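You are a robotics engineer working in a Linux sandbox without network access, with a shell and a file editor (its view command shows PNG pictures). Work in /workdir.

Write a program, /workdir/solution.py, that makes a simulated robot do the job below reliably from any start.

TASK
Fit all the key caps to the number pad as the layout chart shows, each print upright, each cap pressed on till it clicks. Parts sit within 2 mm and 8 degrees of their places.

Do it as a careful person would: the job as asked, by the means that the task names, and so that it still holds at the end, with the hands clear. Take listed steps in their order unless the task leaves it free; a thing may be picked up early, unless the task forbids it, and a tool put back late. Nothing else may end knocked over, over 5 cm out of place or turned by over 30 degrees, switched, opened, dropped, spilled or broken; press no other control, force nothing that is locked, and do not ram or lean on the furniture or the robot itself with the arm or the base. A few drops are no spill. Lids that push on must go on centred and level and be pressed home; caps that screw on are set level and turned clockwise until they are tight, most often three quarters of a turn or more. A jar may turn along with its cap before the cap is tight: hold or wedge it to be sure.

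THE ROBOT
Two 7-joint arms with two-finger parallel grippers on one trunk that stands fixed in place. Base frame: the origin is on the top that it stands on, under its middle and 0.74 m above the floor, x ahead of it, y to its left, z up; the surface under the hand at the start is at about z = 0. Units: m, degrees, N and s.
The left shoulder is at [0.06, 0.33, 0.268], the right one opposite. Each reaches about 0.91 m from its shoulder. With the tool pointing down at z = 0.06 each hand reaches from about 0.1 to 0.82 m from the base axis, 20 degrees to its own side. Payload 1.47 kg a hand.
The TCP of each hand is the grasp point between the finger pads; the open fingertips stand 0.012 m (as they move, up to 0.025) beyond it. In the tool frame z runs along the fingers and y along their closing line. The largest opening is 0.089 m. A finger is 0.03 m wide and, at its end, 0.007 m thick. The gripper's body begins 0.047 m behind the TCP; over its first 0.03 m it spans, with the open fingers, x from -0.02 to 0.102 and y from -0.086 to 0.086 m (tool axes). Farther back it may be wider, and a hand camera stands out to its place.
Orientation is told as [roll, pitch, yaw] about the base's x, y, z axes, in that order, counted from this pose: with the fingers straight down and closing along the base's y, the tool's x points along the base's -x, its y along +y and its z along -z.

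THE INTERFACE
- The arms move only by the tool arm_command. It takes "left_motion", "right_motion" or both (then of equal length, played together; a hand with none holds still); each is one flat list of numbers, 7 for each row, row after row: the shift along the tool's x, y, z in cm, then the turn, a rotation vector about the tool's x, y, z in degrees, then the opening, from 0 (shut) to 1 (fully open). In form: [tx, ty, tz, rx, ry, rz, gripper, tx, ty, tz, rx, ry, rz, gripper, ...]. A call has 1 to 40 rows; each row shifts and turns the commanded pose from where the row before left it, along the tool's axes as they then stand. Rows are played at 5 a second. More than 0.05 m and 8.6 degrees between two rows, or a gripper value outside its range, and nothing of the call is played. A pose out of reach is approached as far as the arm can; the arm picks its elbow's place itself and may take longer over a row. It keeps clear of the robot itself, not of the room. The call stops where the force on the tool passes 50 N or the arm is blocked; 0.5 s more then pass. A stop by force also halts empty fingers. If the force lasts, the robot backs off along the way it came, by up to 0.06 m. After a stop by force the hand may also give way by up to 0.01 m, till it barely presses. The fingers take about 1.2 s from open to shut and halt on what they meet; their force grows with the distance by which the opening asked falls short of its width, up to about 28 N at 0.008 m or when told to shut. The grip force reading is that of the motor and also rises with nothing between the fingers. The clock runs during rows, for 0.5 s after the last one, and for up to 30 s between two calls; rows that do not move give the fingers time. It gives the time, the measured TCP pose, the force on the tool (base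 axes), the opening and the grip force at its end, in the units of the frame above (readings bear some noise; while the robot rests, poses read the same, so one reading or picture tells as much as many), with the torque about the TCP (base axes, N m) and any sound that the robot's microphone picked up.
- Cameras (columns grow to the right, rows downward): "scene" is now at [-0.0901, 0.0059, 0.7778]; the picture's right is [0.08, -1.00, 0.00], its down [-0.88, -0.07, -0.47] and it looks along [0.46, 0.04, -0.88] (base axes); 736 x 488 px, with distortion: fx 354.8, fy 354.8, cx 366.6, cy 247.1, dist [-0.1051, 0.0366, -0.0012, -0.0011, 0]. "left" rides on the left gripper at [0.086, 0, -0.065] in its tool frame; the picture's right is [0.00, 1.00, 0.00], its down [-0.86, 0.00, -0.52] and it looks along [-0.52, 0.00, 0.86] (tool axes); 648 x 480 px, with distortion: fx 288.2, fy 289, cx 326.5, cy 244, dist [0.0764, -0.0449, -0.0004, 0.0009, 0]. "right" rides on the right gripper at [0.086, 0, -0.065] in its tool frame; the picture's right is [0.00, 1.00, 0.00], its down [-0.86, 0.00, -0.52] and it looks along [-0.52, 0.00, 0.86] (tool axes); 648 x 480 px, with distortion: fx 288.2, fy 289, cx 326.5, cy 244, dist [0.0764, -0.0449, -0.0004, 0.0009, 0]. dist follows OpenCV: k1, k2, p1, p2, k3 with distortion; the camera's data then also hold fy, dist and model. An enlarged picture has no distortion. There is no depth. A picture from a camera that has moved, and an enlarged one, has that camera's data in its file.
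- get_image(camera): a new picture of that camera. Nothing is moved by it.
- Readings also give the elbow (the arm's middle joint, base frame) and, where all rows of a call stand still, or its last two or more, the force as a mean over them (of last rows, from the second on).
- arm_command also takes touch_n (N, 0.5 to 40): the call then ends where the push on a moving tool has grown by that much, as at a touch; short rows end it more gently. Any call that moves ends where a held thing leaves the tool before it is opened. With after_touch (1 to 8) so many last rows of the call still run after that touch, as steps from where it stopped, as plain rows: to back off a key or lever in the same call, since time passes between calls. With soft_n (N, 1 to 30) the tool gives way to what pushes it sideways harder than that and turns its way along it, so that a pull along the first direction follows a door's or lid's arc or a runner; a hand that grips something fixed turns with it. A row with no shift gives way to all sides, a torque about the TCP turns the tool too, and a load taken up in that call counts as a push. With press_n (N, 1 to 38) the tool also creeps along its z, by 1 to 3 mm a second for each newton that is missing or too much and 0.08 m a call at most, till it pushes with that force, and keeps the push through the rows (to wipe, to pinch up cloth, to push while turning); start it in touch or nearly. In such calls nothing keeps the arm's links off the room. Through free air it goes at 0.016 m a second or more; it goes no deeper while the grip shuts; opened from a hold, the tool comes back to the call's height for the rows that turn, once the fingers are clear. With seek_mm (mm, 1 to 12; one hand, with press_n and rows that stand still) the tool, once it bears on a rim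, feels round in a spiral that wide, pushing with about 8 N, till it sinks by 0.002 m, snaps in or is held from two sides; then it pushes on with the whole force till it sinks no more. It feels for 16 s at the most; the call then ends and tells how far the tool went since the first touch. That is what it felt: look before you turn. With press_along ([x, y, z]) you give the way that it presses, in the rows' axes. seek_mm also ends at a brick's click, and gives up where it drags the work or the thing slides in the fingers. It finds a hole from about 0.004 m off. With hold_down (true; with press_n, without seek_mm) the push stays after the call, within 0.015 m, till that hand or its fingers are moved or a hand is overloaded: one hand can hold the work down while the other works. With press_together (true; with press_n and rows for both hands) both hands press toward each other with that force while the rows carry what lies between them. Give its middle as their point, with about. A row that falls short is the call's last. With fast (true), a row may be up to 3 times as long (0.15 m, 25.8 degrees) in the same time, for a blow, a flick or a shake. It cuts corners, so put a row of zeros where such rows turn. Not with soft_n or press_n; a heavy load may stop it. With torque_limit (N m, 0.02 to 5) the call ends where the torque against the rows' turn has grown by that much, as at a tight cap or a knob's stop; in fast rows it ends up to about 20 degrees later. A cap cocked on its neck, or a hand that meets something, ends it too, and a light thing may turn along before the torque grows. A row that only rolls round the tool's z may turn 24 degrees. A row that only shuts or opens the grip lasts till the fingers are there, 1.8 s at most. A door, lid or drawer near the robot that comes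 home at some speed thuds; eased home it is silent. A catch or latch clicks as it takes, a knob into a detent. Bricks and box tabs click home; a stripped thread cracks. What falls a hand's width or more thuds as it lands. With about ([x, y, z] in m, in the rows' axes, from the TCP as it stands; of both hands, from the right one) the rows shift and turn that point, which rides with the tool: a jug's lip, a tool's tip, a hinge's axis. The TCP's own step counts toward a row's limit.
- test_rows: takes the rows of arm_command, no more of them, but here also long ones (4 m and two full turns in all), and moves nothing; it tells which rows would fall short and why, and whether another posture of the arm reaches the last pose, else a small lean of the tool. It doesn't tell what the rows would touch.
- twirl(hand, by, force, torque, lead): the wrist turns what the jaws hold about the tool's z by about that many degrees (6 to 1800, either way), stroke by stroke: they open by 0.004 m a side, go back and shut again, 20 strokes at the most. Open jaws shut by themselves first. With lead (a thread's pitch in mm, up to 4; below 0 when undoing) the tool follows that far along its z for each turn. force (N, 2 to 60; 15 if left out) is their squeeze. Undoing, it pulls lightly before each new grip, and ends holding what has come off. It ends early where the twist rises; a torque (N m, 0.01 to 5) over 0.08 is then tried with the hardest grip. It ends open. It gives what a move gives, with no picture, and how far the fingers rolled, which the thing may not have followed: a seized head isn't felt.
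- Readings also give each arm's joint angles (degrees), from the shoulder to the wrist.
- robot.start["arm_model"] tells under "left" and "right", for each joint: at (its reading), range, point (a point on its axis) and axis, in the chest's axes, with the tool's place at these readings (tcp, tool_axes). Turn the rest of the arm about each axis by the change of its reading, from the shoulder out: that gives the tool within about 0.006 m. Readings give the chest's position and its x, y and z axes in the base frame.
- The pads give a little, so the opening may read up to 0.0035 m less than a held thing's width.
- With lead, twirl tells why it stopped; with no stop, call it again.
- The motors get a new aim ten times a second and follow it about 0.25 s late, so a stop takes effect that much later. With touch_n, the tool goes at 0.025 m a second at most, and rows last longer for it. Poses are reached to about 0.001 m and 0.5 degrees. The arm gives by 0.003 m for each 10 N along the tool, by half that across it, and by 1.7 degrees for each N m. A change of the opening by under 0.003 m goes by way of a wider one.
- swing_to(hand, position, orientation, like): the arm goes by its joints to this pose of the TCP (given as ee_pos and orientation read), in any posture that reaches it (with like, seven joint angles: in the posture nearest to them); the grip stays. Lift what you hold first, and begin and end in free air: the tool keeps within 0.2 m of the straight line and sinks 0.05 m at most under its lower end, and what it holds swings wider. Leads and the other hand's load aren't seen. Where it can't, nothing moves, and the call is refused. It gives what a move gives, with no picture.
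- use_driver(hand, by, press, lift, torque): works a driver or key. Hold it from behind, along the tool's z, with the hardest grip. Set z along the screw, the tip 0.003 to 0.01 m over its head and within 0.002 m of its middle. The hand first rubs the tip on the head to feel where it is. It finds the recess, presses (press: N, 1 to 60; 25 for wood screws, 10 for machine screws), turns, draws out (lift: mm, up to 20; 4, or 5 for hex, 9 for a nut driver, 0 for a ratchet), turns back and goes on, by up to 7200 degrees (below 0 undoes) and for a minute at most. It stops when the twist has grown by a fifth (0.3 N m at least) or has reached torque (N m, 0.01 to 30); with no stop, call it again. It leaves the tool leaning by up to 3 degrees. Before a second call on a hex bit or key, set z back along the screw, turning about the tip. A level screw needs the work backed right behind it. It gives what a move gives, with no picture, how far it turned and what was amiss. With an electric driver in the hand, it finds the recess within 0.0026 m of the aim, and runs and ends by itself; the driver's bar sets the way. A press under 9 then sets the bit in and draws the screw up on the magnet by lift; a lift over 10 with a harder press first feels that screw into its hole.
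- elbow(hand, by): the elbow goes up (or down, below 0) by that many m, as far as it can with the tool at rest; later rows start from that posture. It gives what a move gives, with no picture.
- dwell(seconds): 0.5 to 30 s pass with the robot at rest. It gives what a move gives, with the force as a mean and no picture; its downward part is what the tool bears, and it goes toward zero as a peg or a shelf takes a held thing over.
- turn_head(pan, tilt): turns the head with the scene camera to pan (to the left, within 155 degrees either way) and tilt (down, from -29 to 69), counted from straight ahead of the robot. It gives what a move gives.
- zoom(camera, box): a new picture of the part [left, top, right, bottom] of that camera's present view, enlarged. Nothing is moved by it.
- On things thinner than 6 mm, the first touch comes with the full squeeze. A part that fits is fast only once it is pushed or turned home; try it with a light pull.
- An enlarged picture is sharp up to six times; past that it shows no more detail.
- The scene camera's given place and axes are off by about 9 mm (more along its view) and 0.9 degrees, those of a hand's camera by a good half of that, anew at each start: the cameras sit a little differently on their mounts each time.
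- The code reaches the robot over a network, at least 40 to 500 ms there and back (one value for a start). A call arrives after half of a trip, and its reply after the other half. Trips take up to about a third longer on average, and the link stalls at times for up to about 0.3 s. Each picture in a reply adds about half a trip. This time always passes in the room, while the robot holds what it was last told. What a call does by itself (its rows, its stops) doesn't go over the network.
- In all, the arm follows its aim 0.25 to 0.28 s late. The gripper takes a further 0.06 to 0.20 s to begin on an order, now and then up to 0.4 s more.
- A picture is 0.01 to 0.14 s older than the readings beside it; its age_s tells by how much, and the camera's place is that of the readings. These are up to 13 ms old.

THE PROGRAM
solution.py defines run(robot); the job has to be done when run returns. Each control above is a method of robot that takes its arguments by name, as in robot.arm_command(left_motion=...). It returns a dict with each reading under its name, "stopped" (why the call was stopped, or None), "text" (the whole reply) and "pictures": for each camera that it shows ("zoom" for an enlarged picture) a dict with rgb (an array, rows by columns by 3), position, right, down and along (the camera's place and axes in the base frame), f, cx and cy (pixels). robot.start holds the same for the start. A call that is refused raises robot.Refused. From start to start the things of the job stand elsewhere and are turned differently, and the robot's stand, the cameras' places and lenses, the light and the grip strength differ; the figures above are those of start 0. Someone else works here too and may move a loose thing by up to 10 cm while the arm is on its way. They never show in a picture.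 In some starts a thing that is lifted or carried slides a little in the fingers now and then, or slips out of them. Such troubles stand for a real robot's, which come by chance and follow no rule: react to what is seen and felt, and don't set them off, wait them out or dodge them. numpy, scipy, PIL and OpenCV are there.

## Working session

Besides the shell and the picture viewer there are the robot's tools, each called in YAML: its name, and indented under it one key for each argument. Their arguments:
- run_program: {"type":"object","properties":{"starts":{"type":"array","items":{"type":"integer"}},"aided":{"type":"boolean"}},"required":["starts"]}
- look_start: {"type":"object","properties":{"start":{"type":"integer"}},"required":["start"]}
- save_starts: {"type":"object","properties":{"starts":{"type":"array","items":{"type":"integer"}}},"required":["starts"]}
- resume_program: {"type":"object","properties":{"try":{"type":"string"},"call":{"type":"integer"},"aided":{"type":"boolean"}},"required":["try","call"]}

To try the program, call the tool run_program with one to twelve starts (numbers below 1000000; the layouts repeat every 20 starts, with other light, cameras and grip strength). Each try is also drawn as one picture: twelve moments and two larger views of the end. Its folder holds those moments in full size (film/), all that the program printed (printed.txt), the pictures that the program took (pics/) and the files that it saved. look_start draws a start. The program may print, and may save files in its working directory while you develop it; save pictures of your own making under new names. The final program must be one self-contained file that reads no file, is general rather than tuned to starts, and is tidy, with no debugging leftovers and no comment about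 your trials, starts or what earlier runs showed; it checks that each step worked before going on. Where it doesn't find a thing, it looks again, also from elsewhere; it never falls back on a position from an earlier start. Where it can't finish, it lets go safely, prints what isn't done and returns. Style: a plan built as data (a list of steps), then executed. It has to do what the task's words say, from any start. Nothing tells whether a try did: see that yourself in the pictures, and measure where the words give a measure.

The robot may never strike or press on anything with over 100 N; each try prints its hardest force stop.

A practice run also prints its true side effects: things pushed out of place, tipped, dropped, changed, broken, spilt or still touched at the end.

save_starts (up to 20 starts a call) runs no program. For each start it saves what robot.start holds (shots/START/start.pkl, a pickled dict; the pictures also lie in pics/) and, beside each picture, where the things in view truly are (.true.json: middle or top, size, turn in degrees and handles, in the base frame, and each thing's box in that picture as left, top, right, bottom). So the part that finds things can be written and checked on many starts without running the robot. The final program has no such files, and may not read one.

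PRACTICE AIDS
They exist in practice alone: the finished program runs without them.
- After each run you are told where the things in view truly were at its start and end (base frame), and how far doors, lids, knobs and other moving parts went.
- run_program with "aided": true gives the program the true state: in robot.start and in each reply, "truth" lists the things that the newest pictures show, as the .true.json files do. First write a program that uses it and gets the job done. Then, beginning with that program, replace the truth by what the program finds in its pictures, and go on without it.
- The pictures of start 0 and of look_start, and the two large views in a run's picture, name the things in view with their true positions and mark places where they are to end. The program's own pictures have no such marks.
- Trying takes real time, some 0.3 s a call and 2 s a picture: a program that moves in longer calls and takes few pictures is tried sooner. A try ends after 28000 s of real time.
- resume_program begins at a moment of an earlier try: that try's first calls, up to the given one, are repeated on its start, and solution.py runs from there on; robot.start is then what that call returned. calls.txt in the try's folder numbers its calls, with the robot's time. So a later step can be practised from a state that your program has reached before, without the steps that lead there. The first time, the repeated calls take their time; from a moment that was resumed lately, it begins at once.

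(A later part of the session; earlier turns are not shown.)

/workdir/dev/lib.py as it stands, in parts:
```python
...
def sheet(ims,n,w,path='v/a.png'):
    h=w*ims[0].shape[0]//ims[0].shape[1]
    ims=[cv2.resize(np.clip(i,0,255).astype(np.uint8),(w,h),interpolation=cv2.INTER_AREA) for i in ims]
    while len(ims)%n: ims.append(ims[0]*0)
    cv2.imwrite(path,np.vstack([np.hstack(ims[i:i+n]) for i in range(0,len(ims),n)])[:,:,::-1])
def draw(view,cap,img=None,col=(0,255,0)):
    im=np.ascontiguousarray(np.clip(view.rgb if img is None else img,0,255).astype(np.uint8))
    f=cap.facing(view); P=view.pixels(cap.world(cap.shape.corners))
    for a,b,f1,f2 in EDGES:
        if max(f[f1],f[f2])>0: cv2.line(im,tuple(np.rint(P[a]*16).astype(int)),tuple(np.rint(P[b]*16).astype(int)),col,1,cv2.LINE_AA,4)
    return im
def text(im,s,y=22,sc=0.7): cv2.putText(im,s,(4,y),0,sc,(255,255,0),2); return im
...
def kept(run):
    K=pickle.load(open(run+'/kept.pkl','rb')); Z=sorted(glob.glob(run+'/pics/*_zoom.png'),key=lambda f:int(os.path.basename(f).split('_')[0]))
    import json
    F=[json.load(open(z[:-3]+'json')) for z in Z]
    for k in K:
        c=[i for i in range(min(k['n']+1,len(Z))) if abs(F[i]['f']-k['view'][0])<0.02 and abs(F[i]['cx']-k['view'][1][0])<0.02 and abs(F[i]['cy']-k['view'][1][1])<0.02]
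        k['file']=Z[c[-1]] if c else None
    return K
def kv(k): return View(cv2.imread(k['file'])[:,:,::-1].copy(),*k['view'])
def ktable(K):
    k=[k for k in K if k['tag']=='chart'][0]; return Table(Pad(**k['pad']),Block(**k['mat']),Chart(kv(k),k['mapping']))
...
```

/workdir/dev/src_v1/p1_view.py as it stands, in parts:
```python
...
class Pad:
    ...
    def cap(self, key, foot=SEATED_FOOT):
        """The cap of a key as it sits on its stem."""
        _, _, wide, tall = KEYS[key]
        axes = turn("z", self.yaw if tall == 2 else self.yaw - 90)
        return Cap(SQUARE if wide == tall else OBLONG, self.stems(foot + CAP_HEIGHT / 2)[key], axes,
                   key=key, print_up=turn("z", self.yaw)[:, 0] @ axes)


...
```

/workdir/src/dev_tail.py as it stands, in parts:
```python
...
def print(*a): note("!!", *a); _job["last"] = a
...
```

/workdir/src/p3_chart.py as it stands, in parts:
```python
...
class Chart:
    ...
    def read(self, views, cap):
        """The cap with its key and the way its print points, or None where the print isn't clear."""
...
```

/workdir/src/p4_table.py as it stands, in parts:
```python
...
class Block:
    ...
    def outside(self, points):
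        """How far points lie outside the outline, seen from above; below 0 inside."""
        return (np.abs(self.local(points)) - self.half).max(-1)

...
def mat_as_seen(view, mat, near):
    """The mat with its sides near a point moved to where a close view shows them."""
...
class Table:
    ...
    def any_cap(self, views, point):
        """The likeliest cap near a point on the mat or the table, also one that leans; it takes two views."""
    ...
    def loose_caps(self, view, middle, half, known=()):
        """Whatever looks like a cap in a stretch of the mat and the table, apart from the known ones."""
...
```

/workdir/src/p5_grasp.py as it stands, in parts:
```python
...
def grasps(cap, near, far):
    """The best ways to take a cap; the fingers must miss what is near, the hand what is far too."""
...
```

View /workdir/runs/017_start212/film.png

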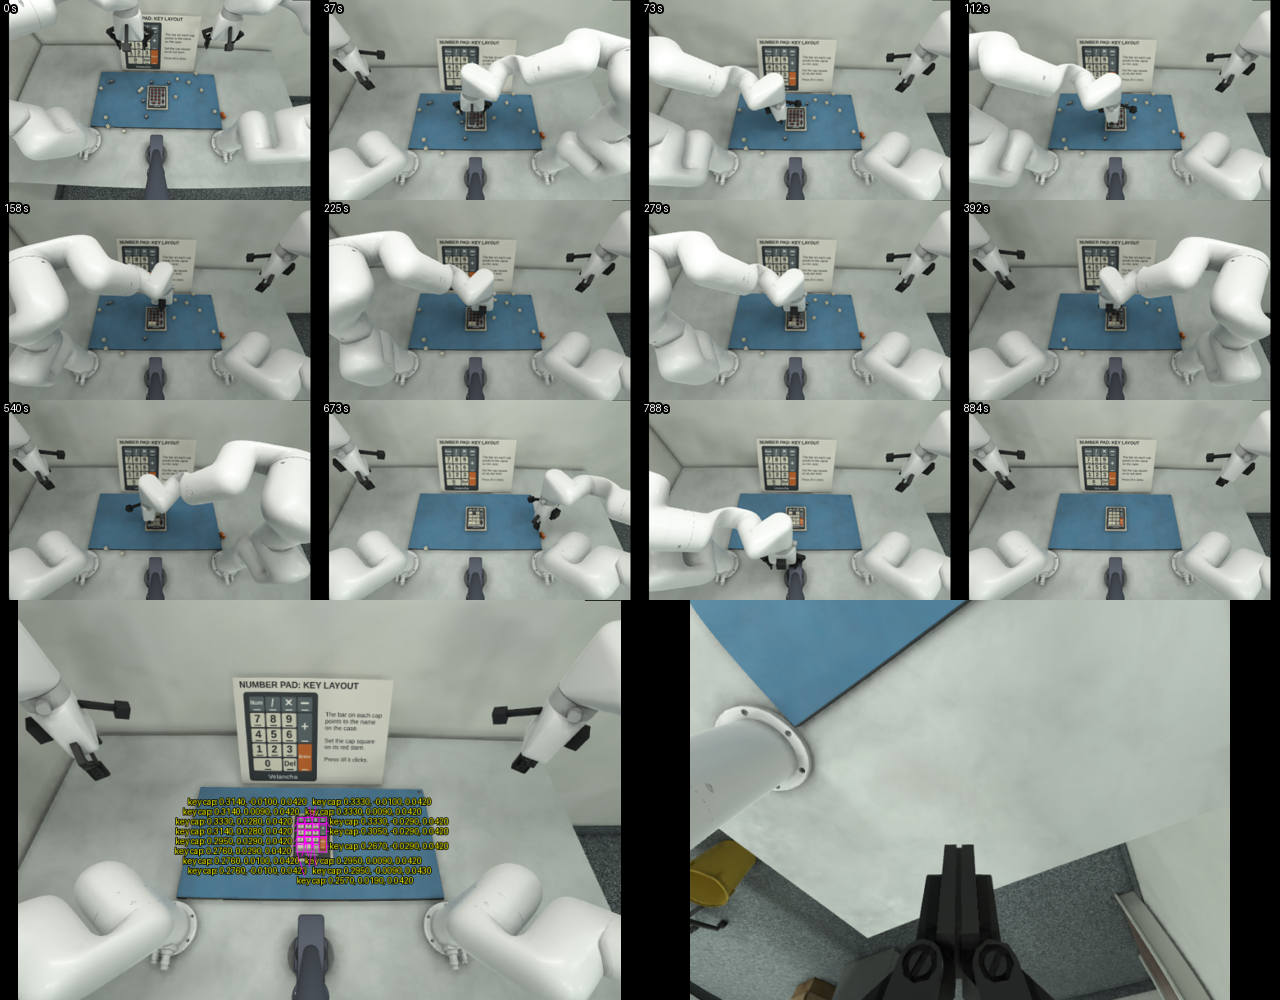

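```bash
cd /workdir; cat src/p5_grasp.py; grep -n "ARM_FOOT\|TRUNK_SHADE" src/*.py | cut -c1-200
```

```text
# ---------------------------------------------------------------- choosing a grip

DOWNWARD = np.diag([-1.0, 1.0, -1.0])
GRIP_DEPTH = 3.6 * MM       # shallow, so that the fingertips stay above the neighbours on the pad
FINGER_EDGE = 14 * MM       # from the middle of a fingertip to its edge
PAD_REACH = 13 * MM         # half the width of a finger that can be trusted to bear


def tool_axes(yaw, pitch=0.0):
    """The fingers pointing down; a pitch above 0 swings the camera's side up."""
    return turn("z", yaw) @ DOWNWARD @ turn("y", pitch)


def tool_yaw(axes):
    return heading(axes[:, 1]) - 90


def fingertip(width):
    """How far the fingertips stand beyond the TCP at an opening."""
    return np.sqrt((55 * MM) ** 2 - (width / 2 - 9 * MM) ** 2) - 29.7 * MM


def box_points(xs, ys, zs):
    return np.array(list(product(xs, ys, zs)))


def finger_points(shut, wide):
    """Points on both fingers, from the middle of their tips, as they shut from a wider opening."""
    xs = np.linspace(-15, 15, 13) * MM
    tips = box_points(xs, np.linspace(shut / 2, wide / 2 + 7 * MM, 5), [0])
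    flanks = np.vstack([box_points(xs, [shut / 2, wide / 2 + 7 * MM + z / 8], [-z]) for z in np.arange(4, 30, 5) * MM])
    one = np.vstack([tips, flanks])
    return np.vstack([one, one * [1, -1, 1]])


def hand_points(width):
    """Points round the gripper's body, its camera and the wrist, in the tool's frame."""
    span = np.linspace(-1, 1, 5)
    knuckles = max(0.05, 0.042 + width / 2)
    return np.vstack([box_points([-0.016, 0.016], span * (0.025 + width / 2), [-0.02]),
                      box_points([-0.02, 0.02], span * knuckles, [-0.047]),
                      box_points([0.045, 0.07, 0.102], [-0.025, 0, 0.025], [-0.047, -0.085]),
                      box_points(span * 0.04, span * 0.055, [-0.085]),
                      box_points([-0.06, 0.06], [-0.06, 0.06], [-0.17, -0.28])])


def clearance(points, obstacles):
    return min([points[:, 2].min()] + [obstacle.distance(points).min() for obstacle in obstacles])


@dataclass
class Grasp:
    place: np.ndarray
    axes: np.ndarray
    width: float
    opening: float
    pitch_down: float       # the tool's pitch for putting the cap down on the mat; None if it can go on the pad
    cost: float

    def above(self):
        return self.place - 0.03 * self.axes[:, 2]


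def landing(held, fingers):
    """The best pitch for letting go of a cap held thus in the tool's frame, and what it costs."""
    options = []
    for pitch in range(-20, 61, 5):
        up = tool_axes(0, pitch)[2]
        downness = held.shape.normals @ held.axes.T @ -up
        face = downness.argmax()
        askew = np.degrees(np.arccos(min(1.0, downness[face])))
        on_end = held.shape is OBLONG and face in (1, 3)
        turns_left = {UNDERSIDE: 0, TOP: 2}.get(face, 3 if on_end else 1)
        drop = max(0.0, (held.corners() @ up).min() - (fingers @ up).min() + MM)
        options.append((10 * turns_left + (askew / 14) ** 2 + 0.4 * drop / MM + abs(pitch) / 100, pitch))
    return min(options)


def grasps(cap, near, far):
    """The best ways to take a cap; the fingers must miss what is near, the hand what is far too."""
    found = []
    u, v = (w.ravel() for w in np.meshgrid(*[np.linspace(-0.95, 0.95, 20)] * 2))
    for axis, sign in product(range(3), (1, -1)):
        closing = sign * cap.axes[:, axis]
        if abs(closing[2]) > 0.5:
            continue
        if abs(closing[2]) < 0.1:
            closing = np.r_[closing[:2], 0] / length(closing[:2])
        down = closing * closing[2] - UP
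        upright = np.c_[np.cross(closing, down / length(down)), closing, down / length(down)]
        sizes = np.r_[cap.shape.half - CAP_TAPER / 2, CAP_HEIGHT / 2]
        face = np.insert(np.c_[u, v] * np.delete(sizes, axis), axis, 0, axis=1)
        face_area = 4 * np.prod(np.delete(sizes, axis))
        width = np.ptp(cap.shape.corners[:, axis])
        for pitch in (0, -20, -10, 15, 30, 45, 60):
            axes = upright @ turn("y", pitch)
            local = cap.seen_from(cap.place, axes)
            side, highest, alike = local.world(face), local.corners()[:, 2].min(), []
            for shift, depth in product(np.arange(-21, 22, 3) * MM, (GRIP_DEPTH, 6 * MM, 9 * MM)):
                tip = np.array([shift, 0, highest + depth])
                bearing = face_area * np.mean((np.abs(side[:, 0] - shift) < PAD_REACH) & (side[:, 2] < tip[2]))
                if bearing < 22 * MM ** 2:
                    continue
                for slack in (3.5 * MM, 1.2 * MM):
                    fingers = finger_points(width - 2 * MM, width + 2 * slack)
                    room = clearance(cap.place + (tip + fingers) @ axes.T, near)
                    if room > 2 * MM:
                        break
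                place = cap.place + axes @ (tip - UP * fingertip(width))
                if room < 0.8 * MM or clearance(place + hand_points(width + 2 * slack) @ axes.T, near + far) < 8 * MM:
                    continue
                cost = (2 * max(0.0, 2.5 - room / MM) + (slack < 2 * MM) + abs(pitch) / 20 + abs(shift) / MM / 8
                        + max(0.0, 70 - bearing / MM ** 2) / 10)
                ready = (cap.key is not None and cap.tilt() < 5 and pitch == 0 and depth == GRIP_DEPTH
                         and abs(shift) < 7 * MM and width < 3 * SHORT)
                extra, pitch_down = (-10, None) if ready else landing(replace(local, place=-tip), fingers)
                alike.append(Grasp(place, axes, width, width + 2 * slack, pitch_down, cost + extra))
            found += sorted(alike, key=lambda grasp: grasp.cost)[:3]
    return found
src/p0_head.py:55:ARM_FOOT = 0.075
src/p0_head.py:56:TRUNK_SHADE = (0.1, 0.045)
src/p4_table.py:117:        table &= (low[..., 0] > TRUNK_SHADE[0]) | (np.abs(low[..., 1]) > TRUNK_SHADE[1])
src/p4_table.py:119:            table &= length(low[..., :2] - shoulder) > ARM_FOOT
```

```bash
cd /workdir; awk '{n=substr($2,2)+0} n>=490 && n<=900' runs/017_start226/log.txt | grep -v " test " | cut -c1-150 | head -110
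```

```text
 756 #493   seat miss [-0.37  0.3  -2.77] w 0.0152 snaps 0
 759 #496   on stem [0.09 0.13] tilt 0.8 yaw 0.2 score 0.57 key 4 4 0.99/0.59
 768 #501   pressed 0.0 pitch 0 felt True snaps 1
 768 #501 inspect right [181.77 -15.7   19.95] tilt 0 score 0.79 again 0
 778 #505   first [181.41 -16.37  19.95] tilt 0 score 0.79 key 12 0.99/0.72 others [0.26]
 778 #506   grasp cost 1.5 yaw -103 pitch 0 [12.   0.  22.3] 25 0 key 12
 794 #514 !! Step put_down: the cap slipped out of the fingers.
 795 #515 !! Step let_go: the cap slipped out of the fingers.
 799 #525 survey 15 fitted; doubts [] loose [ 1.15  0.84  0.14  0.06 -0.02]
 799 #525 inspect right [ 309.83 -121.78   19.95] tilt 0 score 0.84 again 0
 808 #528   first [ 309.88 -121.82   19.89] tilt 0 score 1.09 key 12 0.98/0.74 others []
 808 #529   grasp cost -8.8 yaw -48 pitch 0 [ 0.    0.   27.68] 25 None key 12
 822 #536   held [-0.06 -0.13  0.01] lean 0.5 score 0.84 key 12 0.96/0.70 w 0.015
 832 #543   seat miss [ 0.33 -0.18 -3.03] w 0.015 snaps 0
 835 #546   on stem [0.29 0.16] tilt 0.7 yaw -0.6 score 0.84 key 12 12 0.97/0.72
 844 #551   pressed 0.2 pitch 0 felt True snaps 1
 844 #551 inspect right [ 302.32 -315.06    5.9 ] tilt 180 score 1.15 again 0
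 847 #554   first [ 302.94 -315.      5.77] tilt 179 score 1.22 key False 0.97/0.72 others []
 852 #557   two views [ 302.85 -314.92    5.9 ] tilt 179 score 1.15
 852 #558   grasp cost 12.9 yaw -260 pitch -10 [-3.   -0.   26.12] 44 60 key None
 872 #568   put down [ 360.66 -178.83   14.  ] yaw -243 pitch 60 [-0.43 -0.41  0.06]
 875 #569 inspect right [ 360.66 -178.83   21.  ] tilt 110 score 1.15 again 0
 881 #572   first [ 360.21 -176.66   22.07] tilt 98 score 0.56 key False 0.97/0.72 others []
 886 #575   two views [ 359.77 -176.86   21.62] tilt 97 score 1.12
 886 #576   grasp cost 4.4 yaw -243 pitch -20 [-6.    0.   27.05] 44 60 key None
 913 #589   put down [ 360.66 -146.13   14.  ] yaw -239 pitch 60 [-0.06 -1.33  0.22]
 915 #590 inspect right [ 360.66 -146.13   21.  ] tilt 17 score 1.12 again 0
 921 #593   first [ 358.76 -145.65   19.87] tilt 0 score 1.19 key 14 0.87/0.31 others [0.31]
 921 #594   grasp cost 1.1 yaw -239 pitch 0 [-9.    0.   24.51] 44 0 key 14
 941 #605   put down [ 320.03 -178.83   14.  ] yaw -240 pitch 0 [-0.83  2.33  0.01]
 943 #606 inspect right [ 320.03 -178.83   21.  ] tilt 0 score 1.19 again 0
 947 #609   first [ 320.67 -175.44   20.02] tilt 0 score 0.87 key None -0.06/-0.12 others [0.28]
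 952 #612   two views [ 319.21 -176.4    20.25] tilt 0 score 1.19
 952 #613   grasp cost -6.5 yaw -150 pitch 0 [-6.   -0.   27.75] 20 None key 14
 968 #621   held [-0.13 -0.06  0.02] lean 0.5 score 0.99 key 14 0.88/0.29 w 0.0151
 974 #624   seat miss [ 1.71  0.22 -2.62] w 0.0151 snaps 0
 974 #624 !! Step seat: the cap doesn't go down on the key in row 4, column 4.
 980 #629   put down [ 401.28 -178.83   14.  ] yaw -216 pitch 0 [-0.04 -0.69  0.26]
 983 #630 inspect right [ 401.28 -178.83   21.  ] tilt 0 score 1.19 again 0
 990 #634   first [ 401.56 -179.15   19.85] tilt 0 score 1.27 key 14 0.87/0.30 others [0.27]
 990 #635   grasp cost 1.1 yaw -126 pitch 0 [ 9.    0.   24.45] 44 0 key 14
1008 #646   put down [ 320.03 -146.13   14.  ] yaw -115 pitch 0 [ 0.82  0.2  -0.01]
1011 #647 inspect right [ 320.03 -146.13   21.  ] tilt 0 score 1.27 again 0
1017 #651   first [ 321.58 -147.     19.86] tilt 0 score 1.26 key 14 0.87/0.30 others [0.26]
1017 #652   grasp cost 1.1 yaw -114 pitch 0 [-9.    0.   24.46] 44 0 key 14
1038 #664   put down [ 401.28 -146.13   14.  ] yaw -122 pitch 0 [ 1.35 -1.98 -0.1 ]
1041 #665 inspect right [ 401.28 -146.13   21.  ] tilt 0 score 1.26 again 0
1047 #669   first [ 402.64 -148.14   19.91] tilt 0 score 1.28 key 14 0.88/0.30 others [0.34 0.31]
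1047 #669 !! Step inspect: the cap at x = 0.403, y = -0.148 can't be made ready.
1052 #679 survey 16 fitted; doubts [] loose [ 1.17  0.09  0.02 -0.02]
1052 #679 inspect left [ 402.55 -148.03   19.94] tilt 0 score 1.17 again 1
1062 #682   first [ 402.61 -147.99   19.91] tilt 0 score 1.25 key 14 0.86/0.30 others [0.34 0.38]
1062 #683   grasp cost 1.1 yaw -122 pitch 0 [-9.   -0.   24.51] 44 0 key 14
1085 #695   put down [360.66 213.57  14.  ] yaw -81 pitch 0 [-1.15  1.05 -0.04]
1088 #696 inspect left [360.66 213.57  21.  ] tilt 0 score 1.25 again 0
1091 #699   first [359.7  214.54  19.96] tilt 0 score 1.24 key 14 0.86/0.30 others [0.38 0.36]
1091 #700   grasp cost 0.0 yaw -81 pitch 0 [ 0.    0.   24.54] 44 0 key 14
1109 #709   put down [320.03 213.57  14.  ] yaw -84 pitch 0 [-0.7  -0.19  0.05]
1111 #710 inspect left [320.03 213.57  21.  ] tilt 0 score 1.24 again 0
1115 #713   first [319.08 213.43  19.92] tilt 0 score 1.20 key 14 0.87/0.28 others [0.43 0.29]
1115 #714   grasp cost 1.1 yaw -84 pitch 0 [-9.   -0.   24.55] 44 0 key 14
1136 #725   put down [401.28 213.57  14.  ] yaw -79 pitch 0 [ 0.24 -0.47  0.1 ]
1138 #726 inspect left [401.28 213.57  21.  ] tilt 0 score 1.20 again 0
1147 #730   first [401.81 213.07  19.93] tilt 0 score 1.25 key 14 0.88/0.30 others [0.34 0.38]
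1147 #731   grasp cost 1.1 yaw -259 pitch 0 [-9.   -0.   24.47] 44 0 key 14
1167 #743   put down [360.66 246.27  14.  ] yaw -256 pitch 0 [ 0.75 -1.03 -0.04]
1171 #744 inspect left [360.66 246.27  21.  ] tilt 0 score 1.25 again 0
1177 #748   first [361.44 245.53  19.95] tilt 0 score 1.28 key 14 0.87/0.30 others [0.32 0.3 ]
1177 #749   grasp cost 1.1 yaw -256 pitch 0 [-9.   -0.   24.48] 44 0 key 14
1195 #759   put down [320.03 246.27  14.  ] yaw -258 pitch 0 [ 0.02  1.14 -0.04]
1197 #760 inspect left [320.03 246.27  21.  ] tilt 0 score 1.28 again 0
1204 #764   first [320.13 247.14  19.94] tilt 0 score 1.26 key 14 0.88/0.29 others [0.47 0.4 ]
1204 #765   grasp cost 1.1 yaw -258 pitch 0 [-9.   -0.   24.48] 44 0 key 14
1224 #776   put down [401.28 246.27  14.  ] yaw -254 pitch 0 [ 0.45 -0.66 -0.05]
1227 #777 inspect left [401.28 246.27  21.  ] tilt 0 score 1.26 again 0
1233 #781   first [401.7  246.4   19.99] tilt 0 score 1.29 key 14 0.88/0.29 others [0.32 0.35]
1233 #781 !! Step inspect: the cap at x = 0.402, y = 0.246 can't be made ready.
1239 #791 survey 16 fitted; doubts [] loose [ 1.14  0.08 -0.02 -0.04]
1239 #791 inspect right [401.97 245.92  19.94] tilt 0 score 1.14 again 1
1250 #794   first [401.19 246.06  19.94] tilt 0 score 1.16 key 14 0.88/0.30 others [0.27]
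1250 #795   grasp cost 1.1 yaw -254 pitch 0 [-9.    0.   24.46] 44 0 key 14
1273 #806   put down [ 360.66 -113.43   14.  ] yaw -264 pitch 0 [ 1.56 -3.36 -0.16]
1276 #807 inspect right [ 360.66 -113.43   21.  ] tilt 0 score 1.16 again 0
1280 #810   first [ 362.49 -116.29   19.82] tilt 0 score 1.19 key 14 0.88/0.30 others [0.26 0.32]
1280 #810 !! Step inspect: the right hand finds no grip on the cap at x = 0.362, y = -0.116.
1286 #826 survey 16 fitted; doubts [] loose [ 1.13  0.1  -0.01 -0.04]
1286 #826 inspect left [ 362.52 -116.57   19.94] tilt 0 score 1.13 again 1
1299 #829   first [ 362.71 -116.6    19.93] tilt 0 score 0.75 key 14 0.87/0.29 others [0.33]
1299 #830   grasp cost 0.5 yaw -264 pitch 0 [ 3.    0.   24.45] 44 0 key 14
1322 #842   put down [279.41 180.87  14.  ] yaw -244 pitch 0 [ 3.09  1.34 -0.03]
1325 #843 inspect left [279.41 180.87  21.  ] tilt 0 score 0.75 again 0
1329 #846   first [282.81 181.47  19.84] tilt 0 score 1.27 key 14 0.87/0.30 others [0.31 0.33]
1329 #847   grasp cost 6.6 yaw -244 pitch 0 [-6.    0.   26.86] 39 0 key 14
1348 #857   put down [360.66 278.97  14.  ] yaw -220 pitch 0 [ 1.25 -1.48 -0.03]
1350 #858 inspect left [360.66 278.97  21.  ] tilt 1 score 1.27 again 0
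1354 #861   first [361.47 277.46  19.94] tilt 0 score 1.27 key 14 0.86/0.29 others []
1354 #862   grasp cost -10.0 yaw 50 pitch 0 [ 0.    0.   27.75] 25 None key 14
1370 #869   held [-0.63 -0.    0.  ] lean 1.7 score 1.02 key 14 0.87/0.29 w 0.0149
1375 #872   seat miss [-0.11  0.07 -2.09] w 0.0149 snaps 0
1378 #875   on stem [0.54 0.07] tilt 0.1 yaw 0.0 score 1.11 key 14 14 0.87/0.29
1386 #880   pressed 0.1 pitch 0 felt True snaps 1
1391 #884 last survey; doubts []
1391 #884 !! All caps are fitted and have clicked home.
1391 #884 end, real 2485 s, cpu 106
```

```bash
cd /workdir; sed -n 95,155p src/p4_table.py; cat > dev/t1.py <<'E'
exec(open('dev/lib.py').read())
K=kept('runs/017_start226'); T=ktable(K)
ims=[]
for k in K:
    if k['tag']=='look' and 1010<k['t']<1210 and len(ims)<6:
        v=kv(k); caps=[c for c in T.loose_caps(v,k['seen'][:2],np.full(2,0.045)) if c.score>0.25]
        im=v.rgb
        for c in caps: im=draw(v,c,im,(0,255,0) if c.score>0.6 else (255,0,0))
        ims.append(text(im,' '.join('%.2f'%c.score for c in caps)))
sheet(ims,3,420)
E
python dev/t1.py
```

```text
            if cap.score > flat.score and not alike:
                return cap
        return flat

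    def stray_cap(self, views, point, fitted, landmarks):
        """The likeliest cap astray on the pad that is in nothing's way and hides nothing that was seen, or None."""
        def possible(cap):
            sights = [mark + np.linspace(0, 0.25, 50)[:, None] * (view.place - mark) for view, mark in landmarks]
            return (all(cap.distance(sight).min() > -1.5 * MM for sight in sights)
                    and min(solid.distance(cap.corners()).min() for solid in solids) > -3 * MM)

        solids = self.pad_blocks()[:2] + fitted
        caps = tilted_caps(views, point[:2], 14 * MM, (0.026, 0.066), fitted, possible)
        return caps[0] if caps else None

    def oddness(self, view, grid):
        """How plainly each point of a grid differs from the bare mat or table; about 1 at a cap's outline."""
        shades = smooth(tones(view.colours(grid, blur=0.4 * MM / view.pixel_size(grid.mean((0, 1))))), 0.7)
        pixels = view.pixels(grid)
        low, nest = view.on_level(pixels, 0), self.pad_blocks()[0]
        clear = view.holds(grid) & (np.minimum(nest.outside(grid), nest.outside(view.on_level(pixels, NEST_TOP))) > 2 * MM)
        table = (self.mat.outside(grid) > 3 * MM) & (self.mat.outside(low) > 2.5 * MM) & ~self.chart.covers(low)
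        table &= (low[..., 0] > TRUNK_SHADE[0]) | (np.abs(low[..., 1]) > TRUNK_SHADE[1])
        for shoulder in SHOULDERS.values():
            table &= length(low[..., :2] - shoulder) > ARM_FOOT
        odd = np.zeros(clear.shape, np.float32)
        for ground in (clear & (self.mat.outside(grid) < -2 * MM), clear & table):
            if ground.sum() < 200:
                continue
            filled = np.where(ground[..., None], shades, np.median(shades[ground], axis=0))
            change = shades - 3.2 - cv2.medianBlur(((filled - 3.2) * 100).astype(np.uint8), 51) / 100
            lighter = change.mean(2)
            tint = length(change - lighter[..., None])
            odd[ground] = np.maximum(tint / 0.04, np.maximum(lighter / 0.15, -lighter / 0.4))[ground]
        return odd

    def loose_caps(self, view, middle, half, known=()):
        """Whatever looks like a cap in a stretch of the mat and the table, apart from the known ones."""
        grid = level_grid(middle, np.add(half, 25 * MM), MM, MAT_TOP)
        odd = self.oddness(view, grid)
        blobs = cv2.morphologyEx((odd > 1).astype(np.uint8), cv2.MORPH_OPEN, np.ones((4, 4)))
        weight = np.minimum(odd / 2, 1) * cv2.dilate(blobs, np.ones((3, 3)))
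        wanted = np.all(np.abs(grid[..., :2] - middle) <= half, axis=-1)
        explained, caps = np.zeros_like(blobs), []

        def cells(points):
            return (view.on_level(view.pixels(points), MAT_TOP) - grid[0, 0])[:, 1::-1] / MM

        for cap in known:
            cap.silhouette(explained, cells)
        while True:
            rest = smooth(weight * (1 - cv2.dilate(explained, np.ones((7, 7)))), 6)
            peaks = rest * (rest == cv2.dilate(rest, np.ones((5, 5)))) * wanted
            i, j = np.unravel_index(peaks.argmax(), peaks.shape)
            if peaks[i, j] < 0.12 or len(caps) > 2 * len(KEYS):
                return caps
            cap = self.resting_cap([view], grid[i, j], 14 * MM)
            covered = np.zeros_like(blobs)
            cap.silhouette(covered, cells)
            caps.append(replace(cap, score=cap.score + 0.5 * (np.sum(weight * covered * (1 - explained)) / covered.sum() - 0.6)))
            explained |= cv2.circle(covered, (int(j), int(i)), 7, 1, cv2.FILLED)
```

View /workdir/v/a.png

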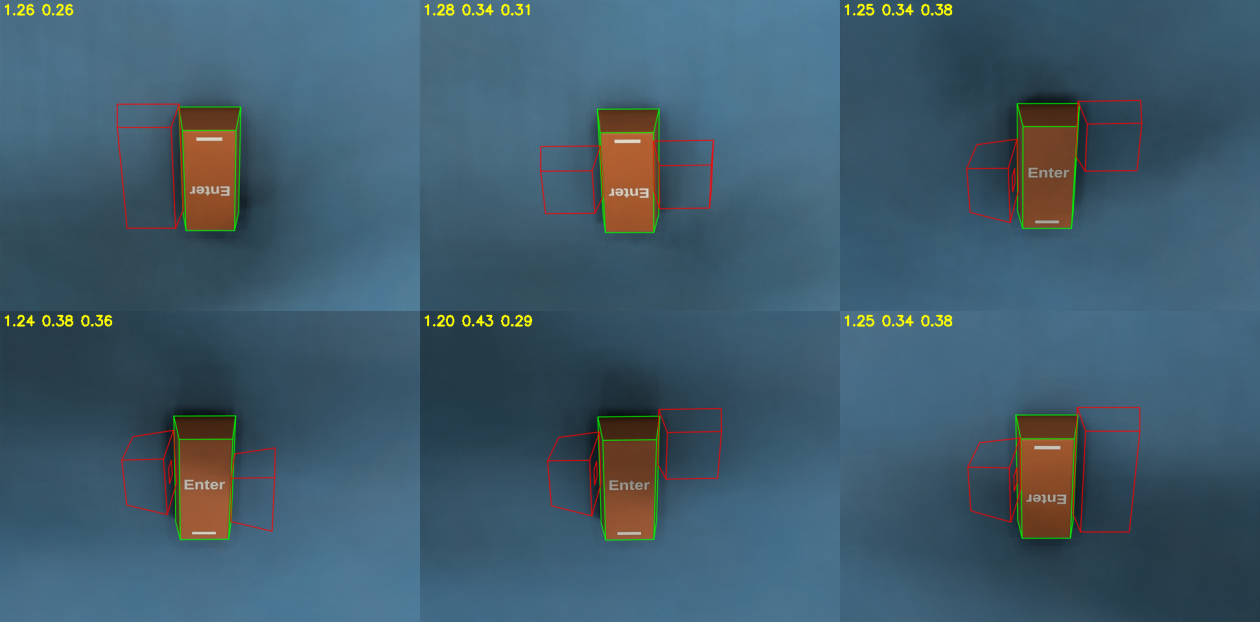

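```bash
cd /workdir; grep -n "^class \|^def \|    def " src/p2_caps.py; sed -n '/^class EdgeFit/,/^def /p' src/p2_caps.py | head -110; cat runs/01[57]_*/log.txt | grep "  first" | sed 's/.*others//' | tr -d '[]' | tr ' ' '\n' | grep . | awk '{h[int($1*10)]++} END{for(i=2;i<14;i++) print i/10, h[i]}' | tr '\n' ';'
```

```text
16:class Shape:
19:    def __init__(self, half):
39:class Cap:
47:    def world(self, points):
50:    def corners(self):
53:    def tilt(self):
56:    def seen_from(self, place, axes):
60:    def distance(self, points):
65:    def silhouette(self, mask, pixels_of):
68:    def facing(self, view):
73:    def edges(self, view):
85:def resting(shape, xy, axes, level):
98:class EdgeSearch:
102:    def __init__(self, view, point, reach, step):
116:    def template(self, cap):
121:    def slide(self, cap):
130:    def choose(self, cap, places):
139:class EdgeFit:
144:    def __init__(self, views, point, reach, others=()):
150:    def in_sight(self, points, view):
156:    def profiles(self, cap, index):
171:    def refine(self, cap, freedom):
176:        def posed(x):
197:    def rate(self, cap):
207:    def marks(self, cap, index):
232:def best_first(caps):
236:def resting_caps(views, xy, reach, levels):
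248:def tilted_caps(views, xy, reach, heights, others=(), possible=lambda cap: True):
class EdgeFit:
    """Draws a cap's edges onto those in one or more views, and rates the result."""
    STEP = 0.1 * MM
    ACROSS = np.arange(-22, 23)

    def __init__(self, views, point, reach, others=()):
        self.sources = views
        self.views = [view.crop(point, reach + 30 * MM, 2 * self.STEP) for view in views]
        self.images = [smooth(tones(view.rgb), 0.5) for view in self.views]
        self.nearby = [other for other in others if length(other.place - point) < reach + 45 * MM]

    def in_sight(self, points, view):
        """Which points aren't hidden by the other caps."""
        sight = view.place - points
        rays = points[:, None] + (sight / length(sight)[:, None])[:, None] * np.arange(2, 20, 2)[:, None] * MM
        return np.all([np.ones(len(points))] + [other.distance(rays).min(1) > 0.3 * MM for other in self.nearby], 0)

    def profiles(self, cap, index):
        """How sharply the colour changes across each piece of edge, at steps to either side of it."""
        view = self.views[index]
        pieces, middles, along, weight = cap.edges(view)
        weight = weight * self.in_sight(middles, view) + 1e-6
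        normal = along[:, ::-1] * [-1, 1]
        at = view.pixels(middles)
        grid = (at[:, None, None] + 0.5 * self.ACROSS[:, None, None] * normal[:, None, None]
                + 2.0 * np.arange(-2, 3)[:, None] * along[:, None, None])
        colours = sample(self.images[index], grid).mean(2)
        change = length(np.gradient(colours, axis=1)) * MM / self.STEP
        crest = np.maximum(change[:, 6:-6] - 0.5 * (change[:, :-12] + change[:, 12:]), 0)
        crest *= self.sources[index].holds(middles)[:, None]
        return pieces, at, normal, weight, crest / (crest + 0.08)

    def refine(self, cap, freedom):
        """Freedom is how far the cap may shift (mm) and turn (degrees) along the base axes."""
        start, offsets = cap, self.ACROSS[6:-6]
        state = np.zeros(6)

        def posed(x):
            return replace(start, place=start.place + x[:3] * MM,
                           axes=Rotation.from_rotvec(x[3:], degrees=True).as_matrix() @ start.axes)

        for window in (10, 7, 4, 3, 3):
            cap, nudged = posed(state), [posed(state + 0.01 * unit) for unit in np.eye(6)]
            rows, wanted = [np.diag(1 / np.array(freedom))], [-state / freedom]
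            for index, view in enumerate(self.views):
                pieces, at, normal, weight, crest = self.profiles(cap, index)
                pull = (crest * np.exp(-0.5 * (offsets / window) ** 2)) ** 2
                peak = np.clip(pull.argmax(1), 2, len(offsets) - 3)[:, None] + np.arange(-2, 3)
                height = np.take_along_axis(crest, peak, 1) ** 4 + 1e-9
                miss = (height * offsets[peak]).sum(1) / height.sum(1)
                trust = np.sqrt(weight * pull.max(1) / (1 + (miss / window) ** 2) ** 2) / 2.0
                moved = [view.pixels(other.world(cap.shape.middles[pieces])) - at for other in nudged]
                rows.append(trust[:, None] * np.sum(np.array(moved) * normal, axis=2).T * 2 / 0.01)
                wanted.append(trust * miss)
            state = state + np.linalg.lstsq(np.vstack(rows), np.concatenate(wanted), rcond=None)[0]
        cap = posed(state)
        return replace(cap, score=self.rate(cap))

    def rate(self, cap):
        """Well over 0.5 where the edges show and the plain faces are plain; a long cap is more evidence."""
        scores = []
        closeness = np.exp(-0.5 * (self.ACROSS[6:-6] / 3.5) ** 2)
        for index, view in enumerate(self.views):
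            _, _, _, weight, crest = self.profiles(cap, index)
            found = np.average((crest * closeness).max(1), weights=weight)
            scores.append(found - 0.6 * self.marks(cap, index))
        return float(0.5 + (np.mean(scores) - 0.5) * (1.5 if cap.shape is OBLONG else 1))

    def marks(self, cap, index):
        """The share of the sides and the underside that isn't of an even colour."""
        view, total, area = self.views[index], 0.0, 1e-9
        facing = cap.facing(view)
        u, v = (w[..., None] for w in np.meshgrid(np.linspace(0.12, 0.88, 14), np.linspace(0.15, 0.85, 9)))
        for face in np.flatnonzero(facing > 0.15):
            a, b, c, d = cap.shape.faces[face]
            points = ((a * (1 - u) + b * u) * (1 - v) + (d * (1 - u) + c * u) * v).reshape(-1, 3)
            if face == UNDERSIDE:
                points = points[np.abs(points[:, :2]).max(1) > SOCKET + 0.8 * MM]
            size = facing[face] * length(np.cross(b - a, d - a))
            area += size
            points = points[self.in_sight(cap.world(points), view)]
            if face != TOP and len(points) > 10:
                colours = sample(self.images[index], view.pixels(cap.world(points)))
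                plane = np.c_[points / MM, np.ones(len(points))]
                uneven = length(colours - plane @ np.linalg.lstsq(plane, colours, rcond=None)[0])
                total += size * np.clip((uneven - 0.06) / 0.15, 0, 1).mean()
        return total / area


FLAT = (5, 5, 0.3, 0.7, 0.7, 10)
FREE = (5, 5, 5, 12, 12, 12)


def best_first(caps):
0.2 17;0.3 34;0.4 16;0.5 3;0.6 1;0.7 3;0.8 4;0.9 8;1 4;1.1 ;1.2 ;1.3 5;
```

```bash
cd /workdir; cat > dev/t1.py <<'E'
exec(open('dev/lib.py').read())
import re
ims=[]
for run in sorted(glob.glob('runs/01[57]_*')):
    ts=[]
    for l in open(run+'/log.txt'):
        if '  first' in l:
            o=[float(x) for x in l.split('others')[1].strip(' []\n').split()]
            if any(0.4<=x<0.75 for x in o): ts.append(float(l.split()[0]))
    if not ts: continue
    K=kept(run); T=ktable(K)
    for k in K:
        if k['tag']=='look' and any(abs(k['t']-t)<0.6 for t in ts):
            v=kv(k); caps=[c for c in T.loose_caps(v,k['seen'][:2],np.full(2,0.045)) if c.score>0.25]
            im=v.rgb
            for c in caps: im=draw(v,c,im,(0,255,0) if c.score>0.5 else (255,0,0))
            ims.append(text(im,run[-3:]+' '+' '.join('%.2f'%c.score for c in caps),30,1.0))
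print(len(ims)); sheet(ims[:24],6,240)
E
python dev/t1.py
```

```text
21
```

View /workdir/v/a.png

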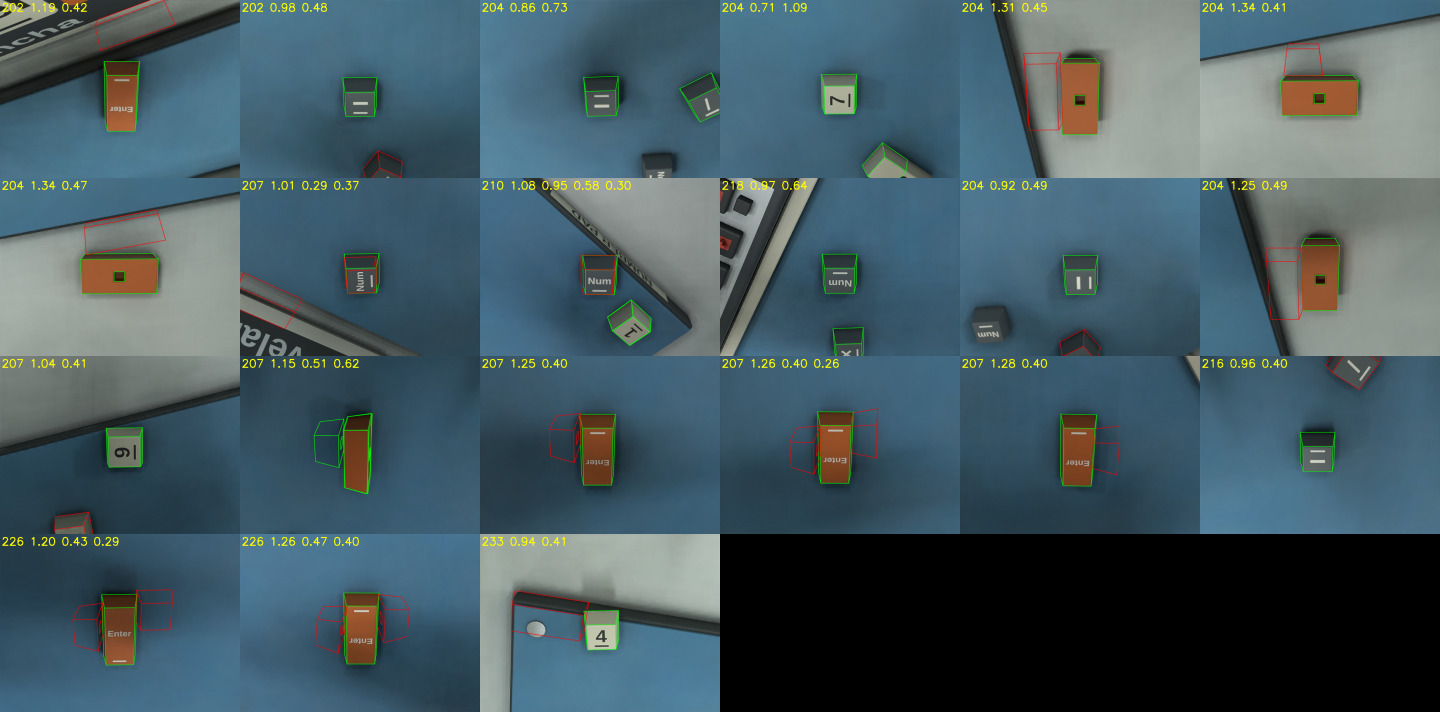

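```bash
cd /workdir; awk '{n=substr($2,2)+0} n>=425 && n<=445' runs/017_start204/log.txt | cut -c1-140; echo; awk '{n=substr($2,2)+0} n>=610 && n<=720' runs/017_start207/log.txt | cut -c1-170 | uniq -s 12 -w 45 | head -30; echo;  awk '{n=substr($2,2)+0} n>=555 && n<=576' runs/017_start214/log.txt | cut -c1-170 | uniq -s 12 -w 25 | head; echo; awk '{n=substr($2,2)+0} n>=172 && n<=182' runs/017_start239/log.txt | cut -c1-170 | head
```

```text
 669 #425   first [ 451.29 -200.34   19.93] tilt 0 score 1.31 key 15 0.98/0.33 others []
 669 #426   grasp cost -10.0 yaw -30 pitch 0 [ 0.    0.   27.67] 25 None key 15
 684 #435   held [-0.28  0.12  0.01] lean 0.2 score 0.92 key 15 0.97/0.26 w 0.015
 690 #439   seat miss [ 0.33 -2.64 -1.98] w 0.015 snaps 0
 690 #439 !! Step seat: the cap doesn't go down on the key in row 5, column 1.
 697 #444   put down [ 360.76 -179.87   14.  ] yaw -123 pitch 0 [-0.55  0.35 -0.19]
 700 #445 inspect right [ 360.76 -179.87   21.  ] tilt 0 score 1.31 again 0

 925 #618   put down [ 320.66 -213.66   14.  ] yaw -96 pitch 60 [-0.26  0.56 -0.02]
 927 #619 inspect right [ 320.66 -213.66   21.  ] tilt 18 score 1.13 again 0
 934 #623   first [ 320.51 -214.57   19.83] tilt 0 score 1.25 key 14 0.87/0.29 others [0.4]
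 934 #624   grasp cost 1.1 yaw -96 pitch 0 [-9.   -0.   24.43] 44 0 key 14
 950 #633   put down [ 402.18 -213.37   14.  ] yaw -101 pitch 0 [-1.67 -1.22 -0.12]
 952 #634 inspect right [ 402.18 -213.37   21.  ] tilt 0 score 1.25 again 0
 959 #638   first [ 400.55 -215.     19.85] tilt 0 score 1.26 key 14 0.88/0.29 others [0.4  0.26]
 959 #639   grasp cost 1.5 yaw -101 pitch 0 [12.   -0.   21.45] 44 0 key 14
 976 #649   put down [ 361.53 -246.25   14.  ] yaw -104 pitch 0 [0.88 1.23 0.19]
 978 #650 inspect right [ 361.53 -246.25   21.  ] tilt 0 score 1.26 again 0
 984 #654   first [ 362.33 -244.81   19.91] tilt 0 score 1.30 key 14 0.89/0.30 others [0.37 0.34]
 984 #655   grasp cost 2.3 yaw -14 pitch 0 [18.    0.   25.28] 25 0 key 14
1009 #680 !! Step put_down: there is no free place for the cap.
1019 #692 survey 15 fitted; doubts [] loose [1.22 0.5  0.2  0.12 0.1 ]
1019 #692 inspect right [ 388.79 -170.63   19.94] tilt 0 score 1.22 again 0
1029 #695   first [ 388.22 -170.55   19.94] tilt 0 score 1.28 key 14 0.89/0.29 others [0.4]
1029 #696   grasp cost 0.0 yaw -126 pitch 0 [ 0.    0.   24.46] 44 0 key 14
1048 #707   put down [ 320.78 -246.4    14.  ] yaw -132 pitch 0 [-0.02 -0.95 -0.03]
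1050 #708 inspect right [ 320.78 -246.4    21.  ] tilt 0 score 1.28 again 0
1056 #712   first [ 320.6  -247.41   19.9 ] tilt 0 score 1.26 key 14 0.89/0.29 others [0.35]
1056 #713   grasp cost 0.0 yaw -132 pitch 0 [ 0.   0.  24.5] 44 0 key 14

 874 #555   test right hand would fall short: row 19 (row 19: the arm is stretched; short by 0.04 m and 1.0 degrees; another posture of the arm reaches the last pose)
 882 #562   first [212.89 363.84   5.86] tilt 180 score 0.77 key False 0.98/0.86 others []
 882 #563   test right hand would fall short: row 4, 5, 6, 7, 8, 9, 10, 11, 12, 13, 18, 19 (row 4: the arm would meet the other arm; short by 0.002 m and 4.0 degrees; 
 882 #575 !! Step inspect: the right hand can't look at x = 0.213, y = 0.364.
 882 #576   test right hand would fall short: row 4, 5 (row 4: the arm is stretched; short by 0.006 m and 1.0 degrees; no clear posture reaches the last pose from here

 266 #175   pressed 0.3 pitch 0 felt True snaps 1
 266 #175 inspect left [398.71 293.     5.93] tilt 0 score 0.91 again 0
 269 #178   first [399.16 293.35   5.88] tilt 0 score 0.79 key 1 0.99/0.29 others [0.27]
 274 #181   two views [398.98 293.25   5.52] tilt 0 score 0.97
 274 #181 !! Step inspect: the left hand finds no grip on the cap at x = 0.399, y = 0.293.
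```

```bash
cd /workdir; grep -B5 "seat miss \[ 0.33 -2.64" runs/017_start204/trace.txt | cut -c1-135; grep -B5 "seat miss \[ 1.71  0.22" runs/017_start226/trace.txt | cut -c1-135; cat runs/01[57]_*/log.txt | grep "seat miss" | sed 's/.*\[//; s/\].*//' | python -c "
import sys,numpy as np
a=np.loadtxt(sys.stdin); l=np.hypot(a[:,0],a[:,1]); print(len(a),np.percentile(l,[50,75,90,95,99]).round(2),np.percentile(a[:,2],[0,5,25,50,75,95,100]))"; grep -A3 "inspect.* \[39[89].* 29[23]" runs/017_start239/log.txt | cut -c1-150 | tail -5
cat > dev/t1.py <<'E'
exec(open('dev/lib.py').read())
K=kept('runs/017_start239'); T=ktable(K)
ks=[k for k in K if k['tag']=='look' and 265<k['t']<276]; vs=[kv(k) for k in ks]
t=replace(T,mat=mat_as_seen(vs[0],T.mat,np.array([0.39916,0.29335,0.006]))); cap=t.any_cap(vs,np.array([0.39916,0.29335,0.006]))
about=[c for c in T.loose_caps(vs[0],ks[0]['seen'][:2],np.full(2,0.045)) if c.score>0.25]
print(t.mat.outside(cap.place), len(grasps(cap,[t.mat],[t.chart])))
ims=[]
for v in vs:
    im=draw(v,cap)
    for c in about[1:]: im=draw(v,c,im,(255,0,0))
    ims.append(im)
sheet(ims,2,400)
E
python dev/t1.py
```

```text
states/seat_435.pkl
r 685.2 [307.6  67.7  86.4] e [ 0.8 -1.3  0.5] [-0.2, -0.2, -90.1] F [0.4, -0.4, 0.6] w 0.015 j [ 174  -30 -112  125  -37   49   -5]  
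r 686.3 [307.   69.3  86.8] e [0.2 0.3 0.9] [0.3, -0.1, -90.0] F [0.2, -0.3, -0.5] w 0.015 j [ 173  -31 -112  125  -39   50   -4]  
r 687.8 [307.1  69.1  75.4] e [0.3 0.1 0.6] [-0.1, -0.1, -90.1] F [-0.5, 0.3, -0.4] w 0.015 j [ 173  -35 -111  125  -44   50   -1]  
r 689.7 [304.2  69.3  72.3] e [-2.6  0.3  3. ] [-0.1, -0.2, -90.0] F [0.2, 0.2, 0.5] w 0.015 j [ 173  -35 -111  125  -44   50   -1] sto
  seat miss [ 0.33 -2.64 -1.98] w 0.015 snaps 0
  held [-0.13 -0.06  0.02] lean 0.5 score 0.99 key 14 0.88/0.29 w 0.0151
states/seat_621.pkl
r 970.8 [320.8  23.5  87.9] e [-1.4  2.   1.6] [0.4, -0.1, 179.9] F [-0.1, -0.4, 0.4] w 0.0151 j [ 86   8 -32 134   7  40  49]  
r 971.8 [321.6  22.1  86.5] e [-0.6  0.6  0.2] [-0.1, -0.1, 179.9] F [1.0, -0.8, -0.4] w 0.0151 j [ 85   8 -32 134   7  39  48]  
r 973.6 [323.9  21.3  73.3] e [ 1.7 -0.2 -1.9] [-0.1, 0.3, 180.0] F [0.9, -0.7, -0.2] w 0.0151 j [ 89  11 -35 135  10  37  46] stopped 
  seat miss [ 1.71  0.22 -2.62] w 0.0151 snaps 0
246 [0.5  0.73 1.03 1.22 1.6 ] [-4.65   -3.5025 -2.9875 -2.625  -1.84    0.22    0.59  ]
--
 712 #483 inspect right [398.72 292.99   5.93] tilt 0 score 0.91 again 1
 721 #486   first [399.02 292.94   5.94] tilt 0 score 0.72 key 1 0.98/0.29 others []
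 725 #489   two views [398.94 293.03   6.05] tilt 0 score 0.90
 725 #490   grasp cost -7.7 yaw -95 pitch 0 [-6.   0.  27.7] 25 None key 1
0.015170382484791856 37
```

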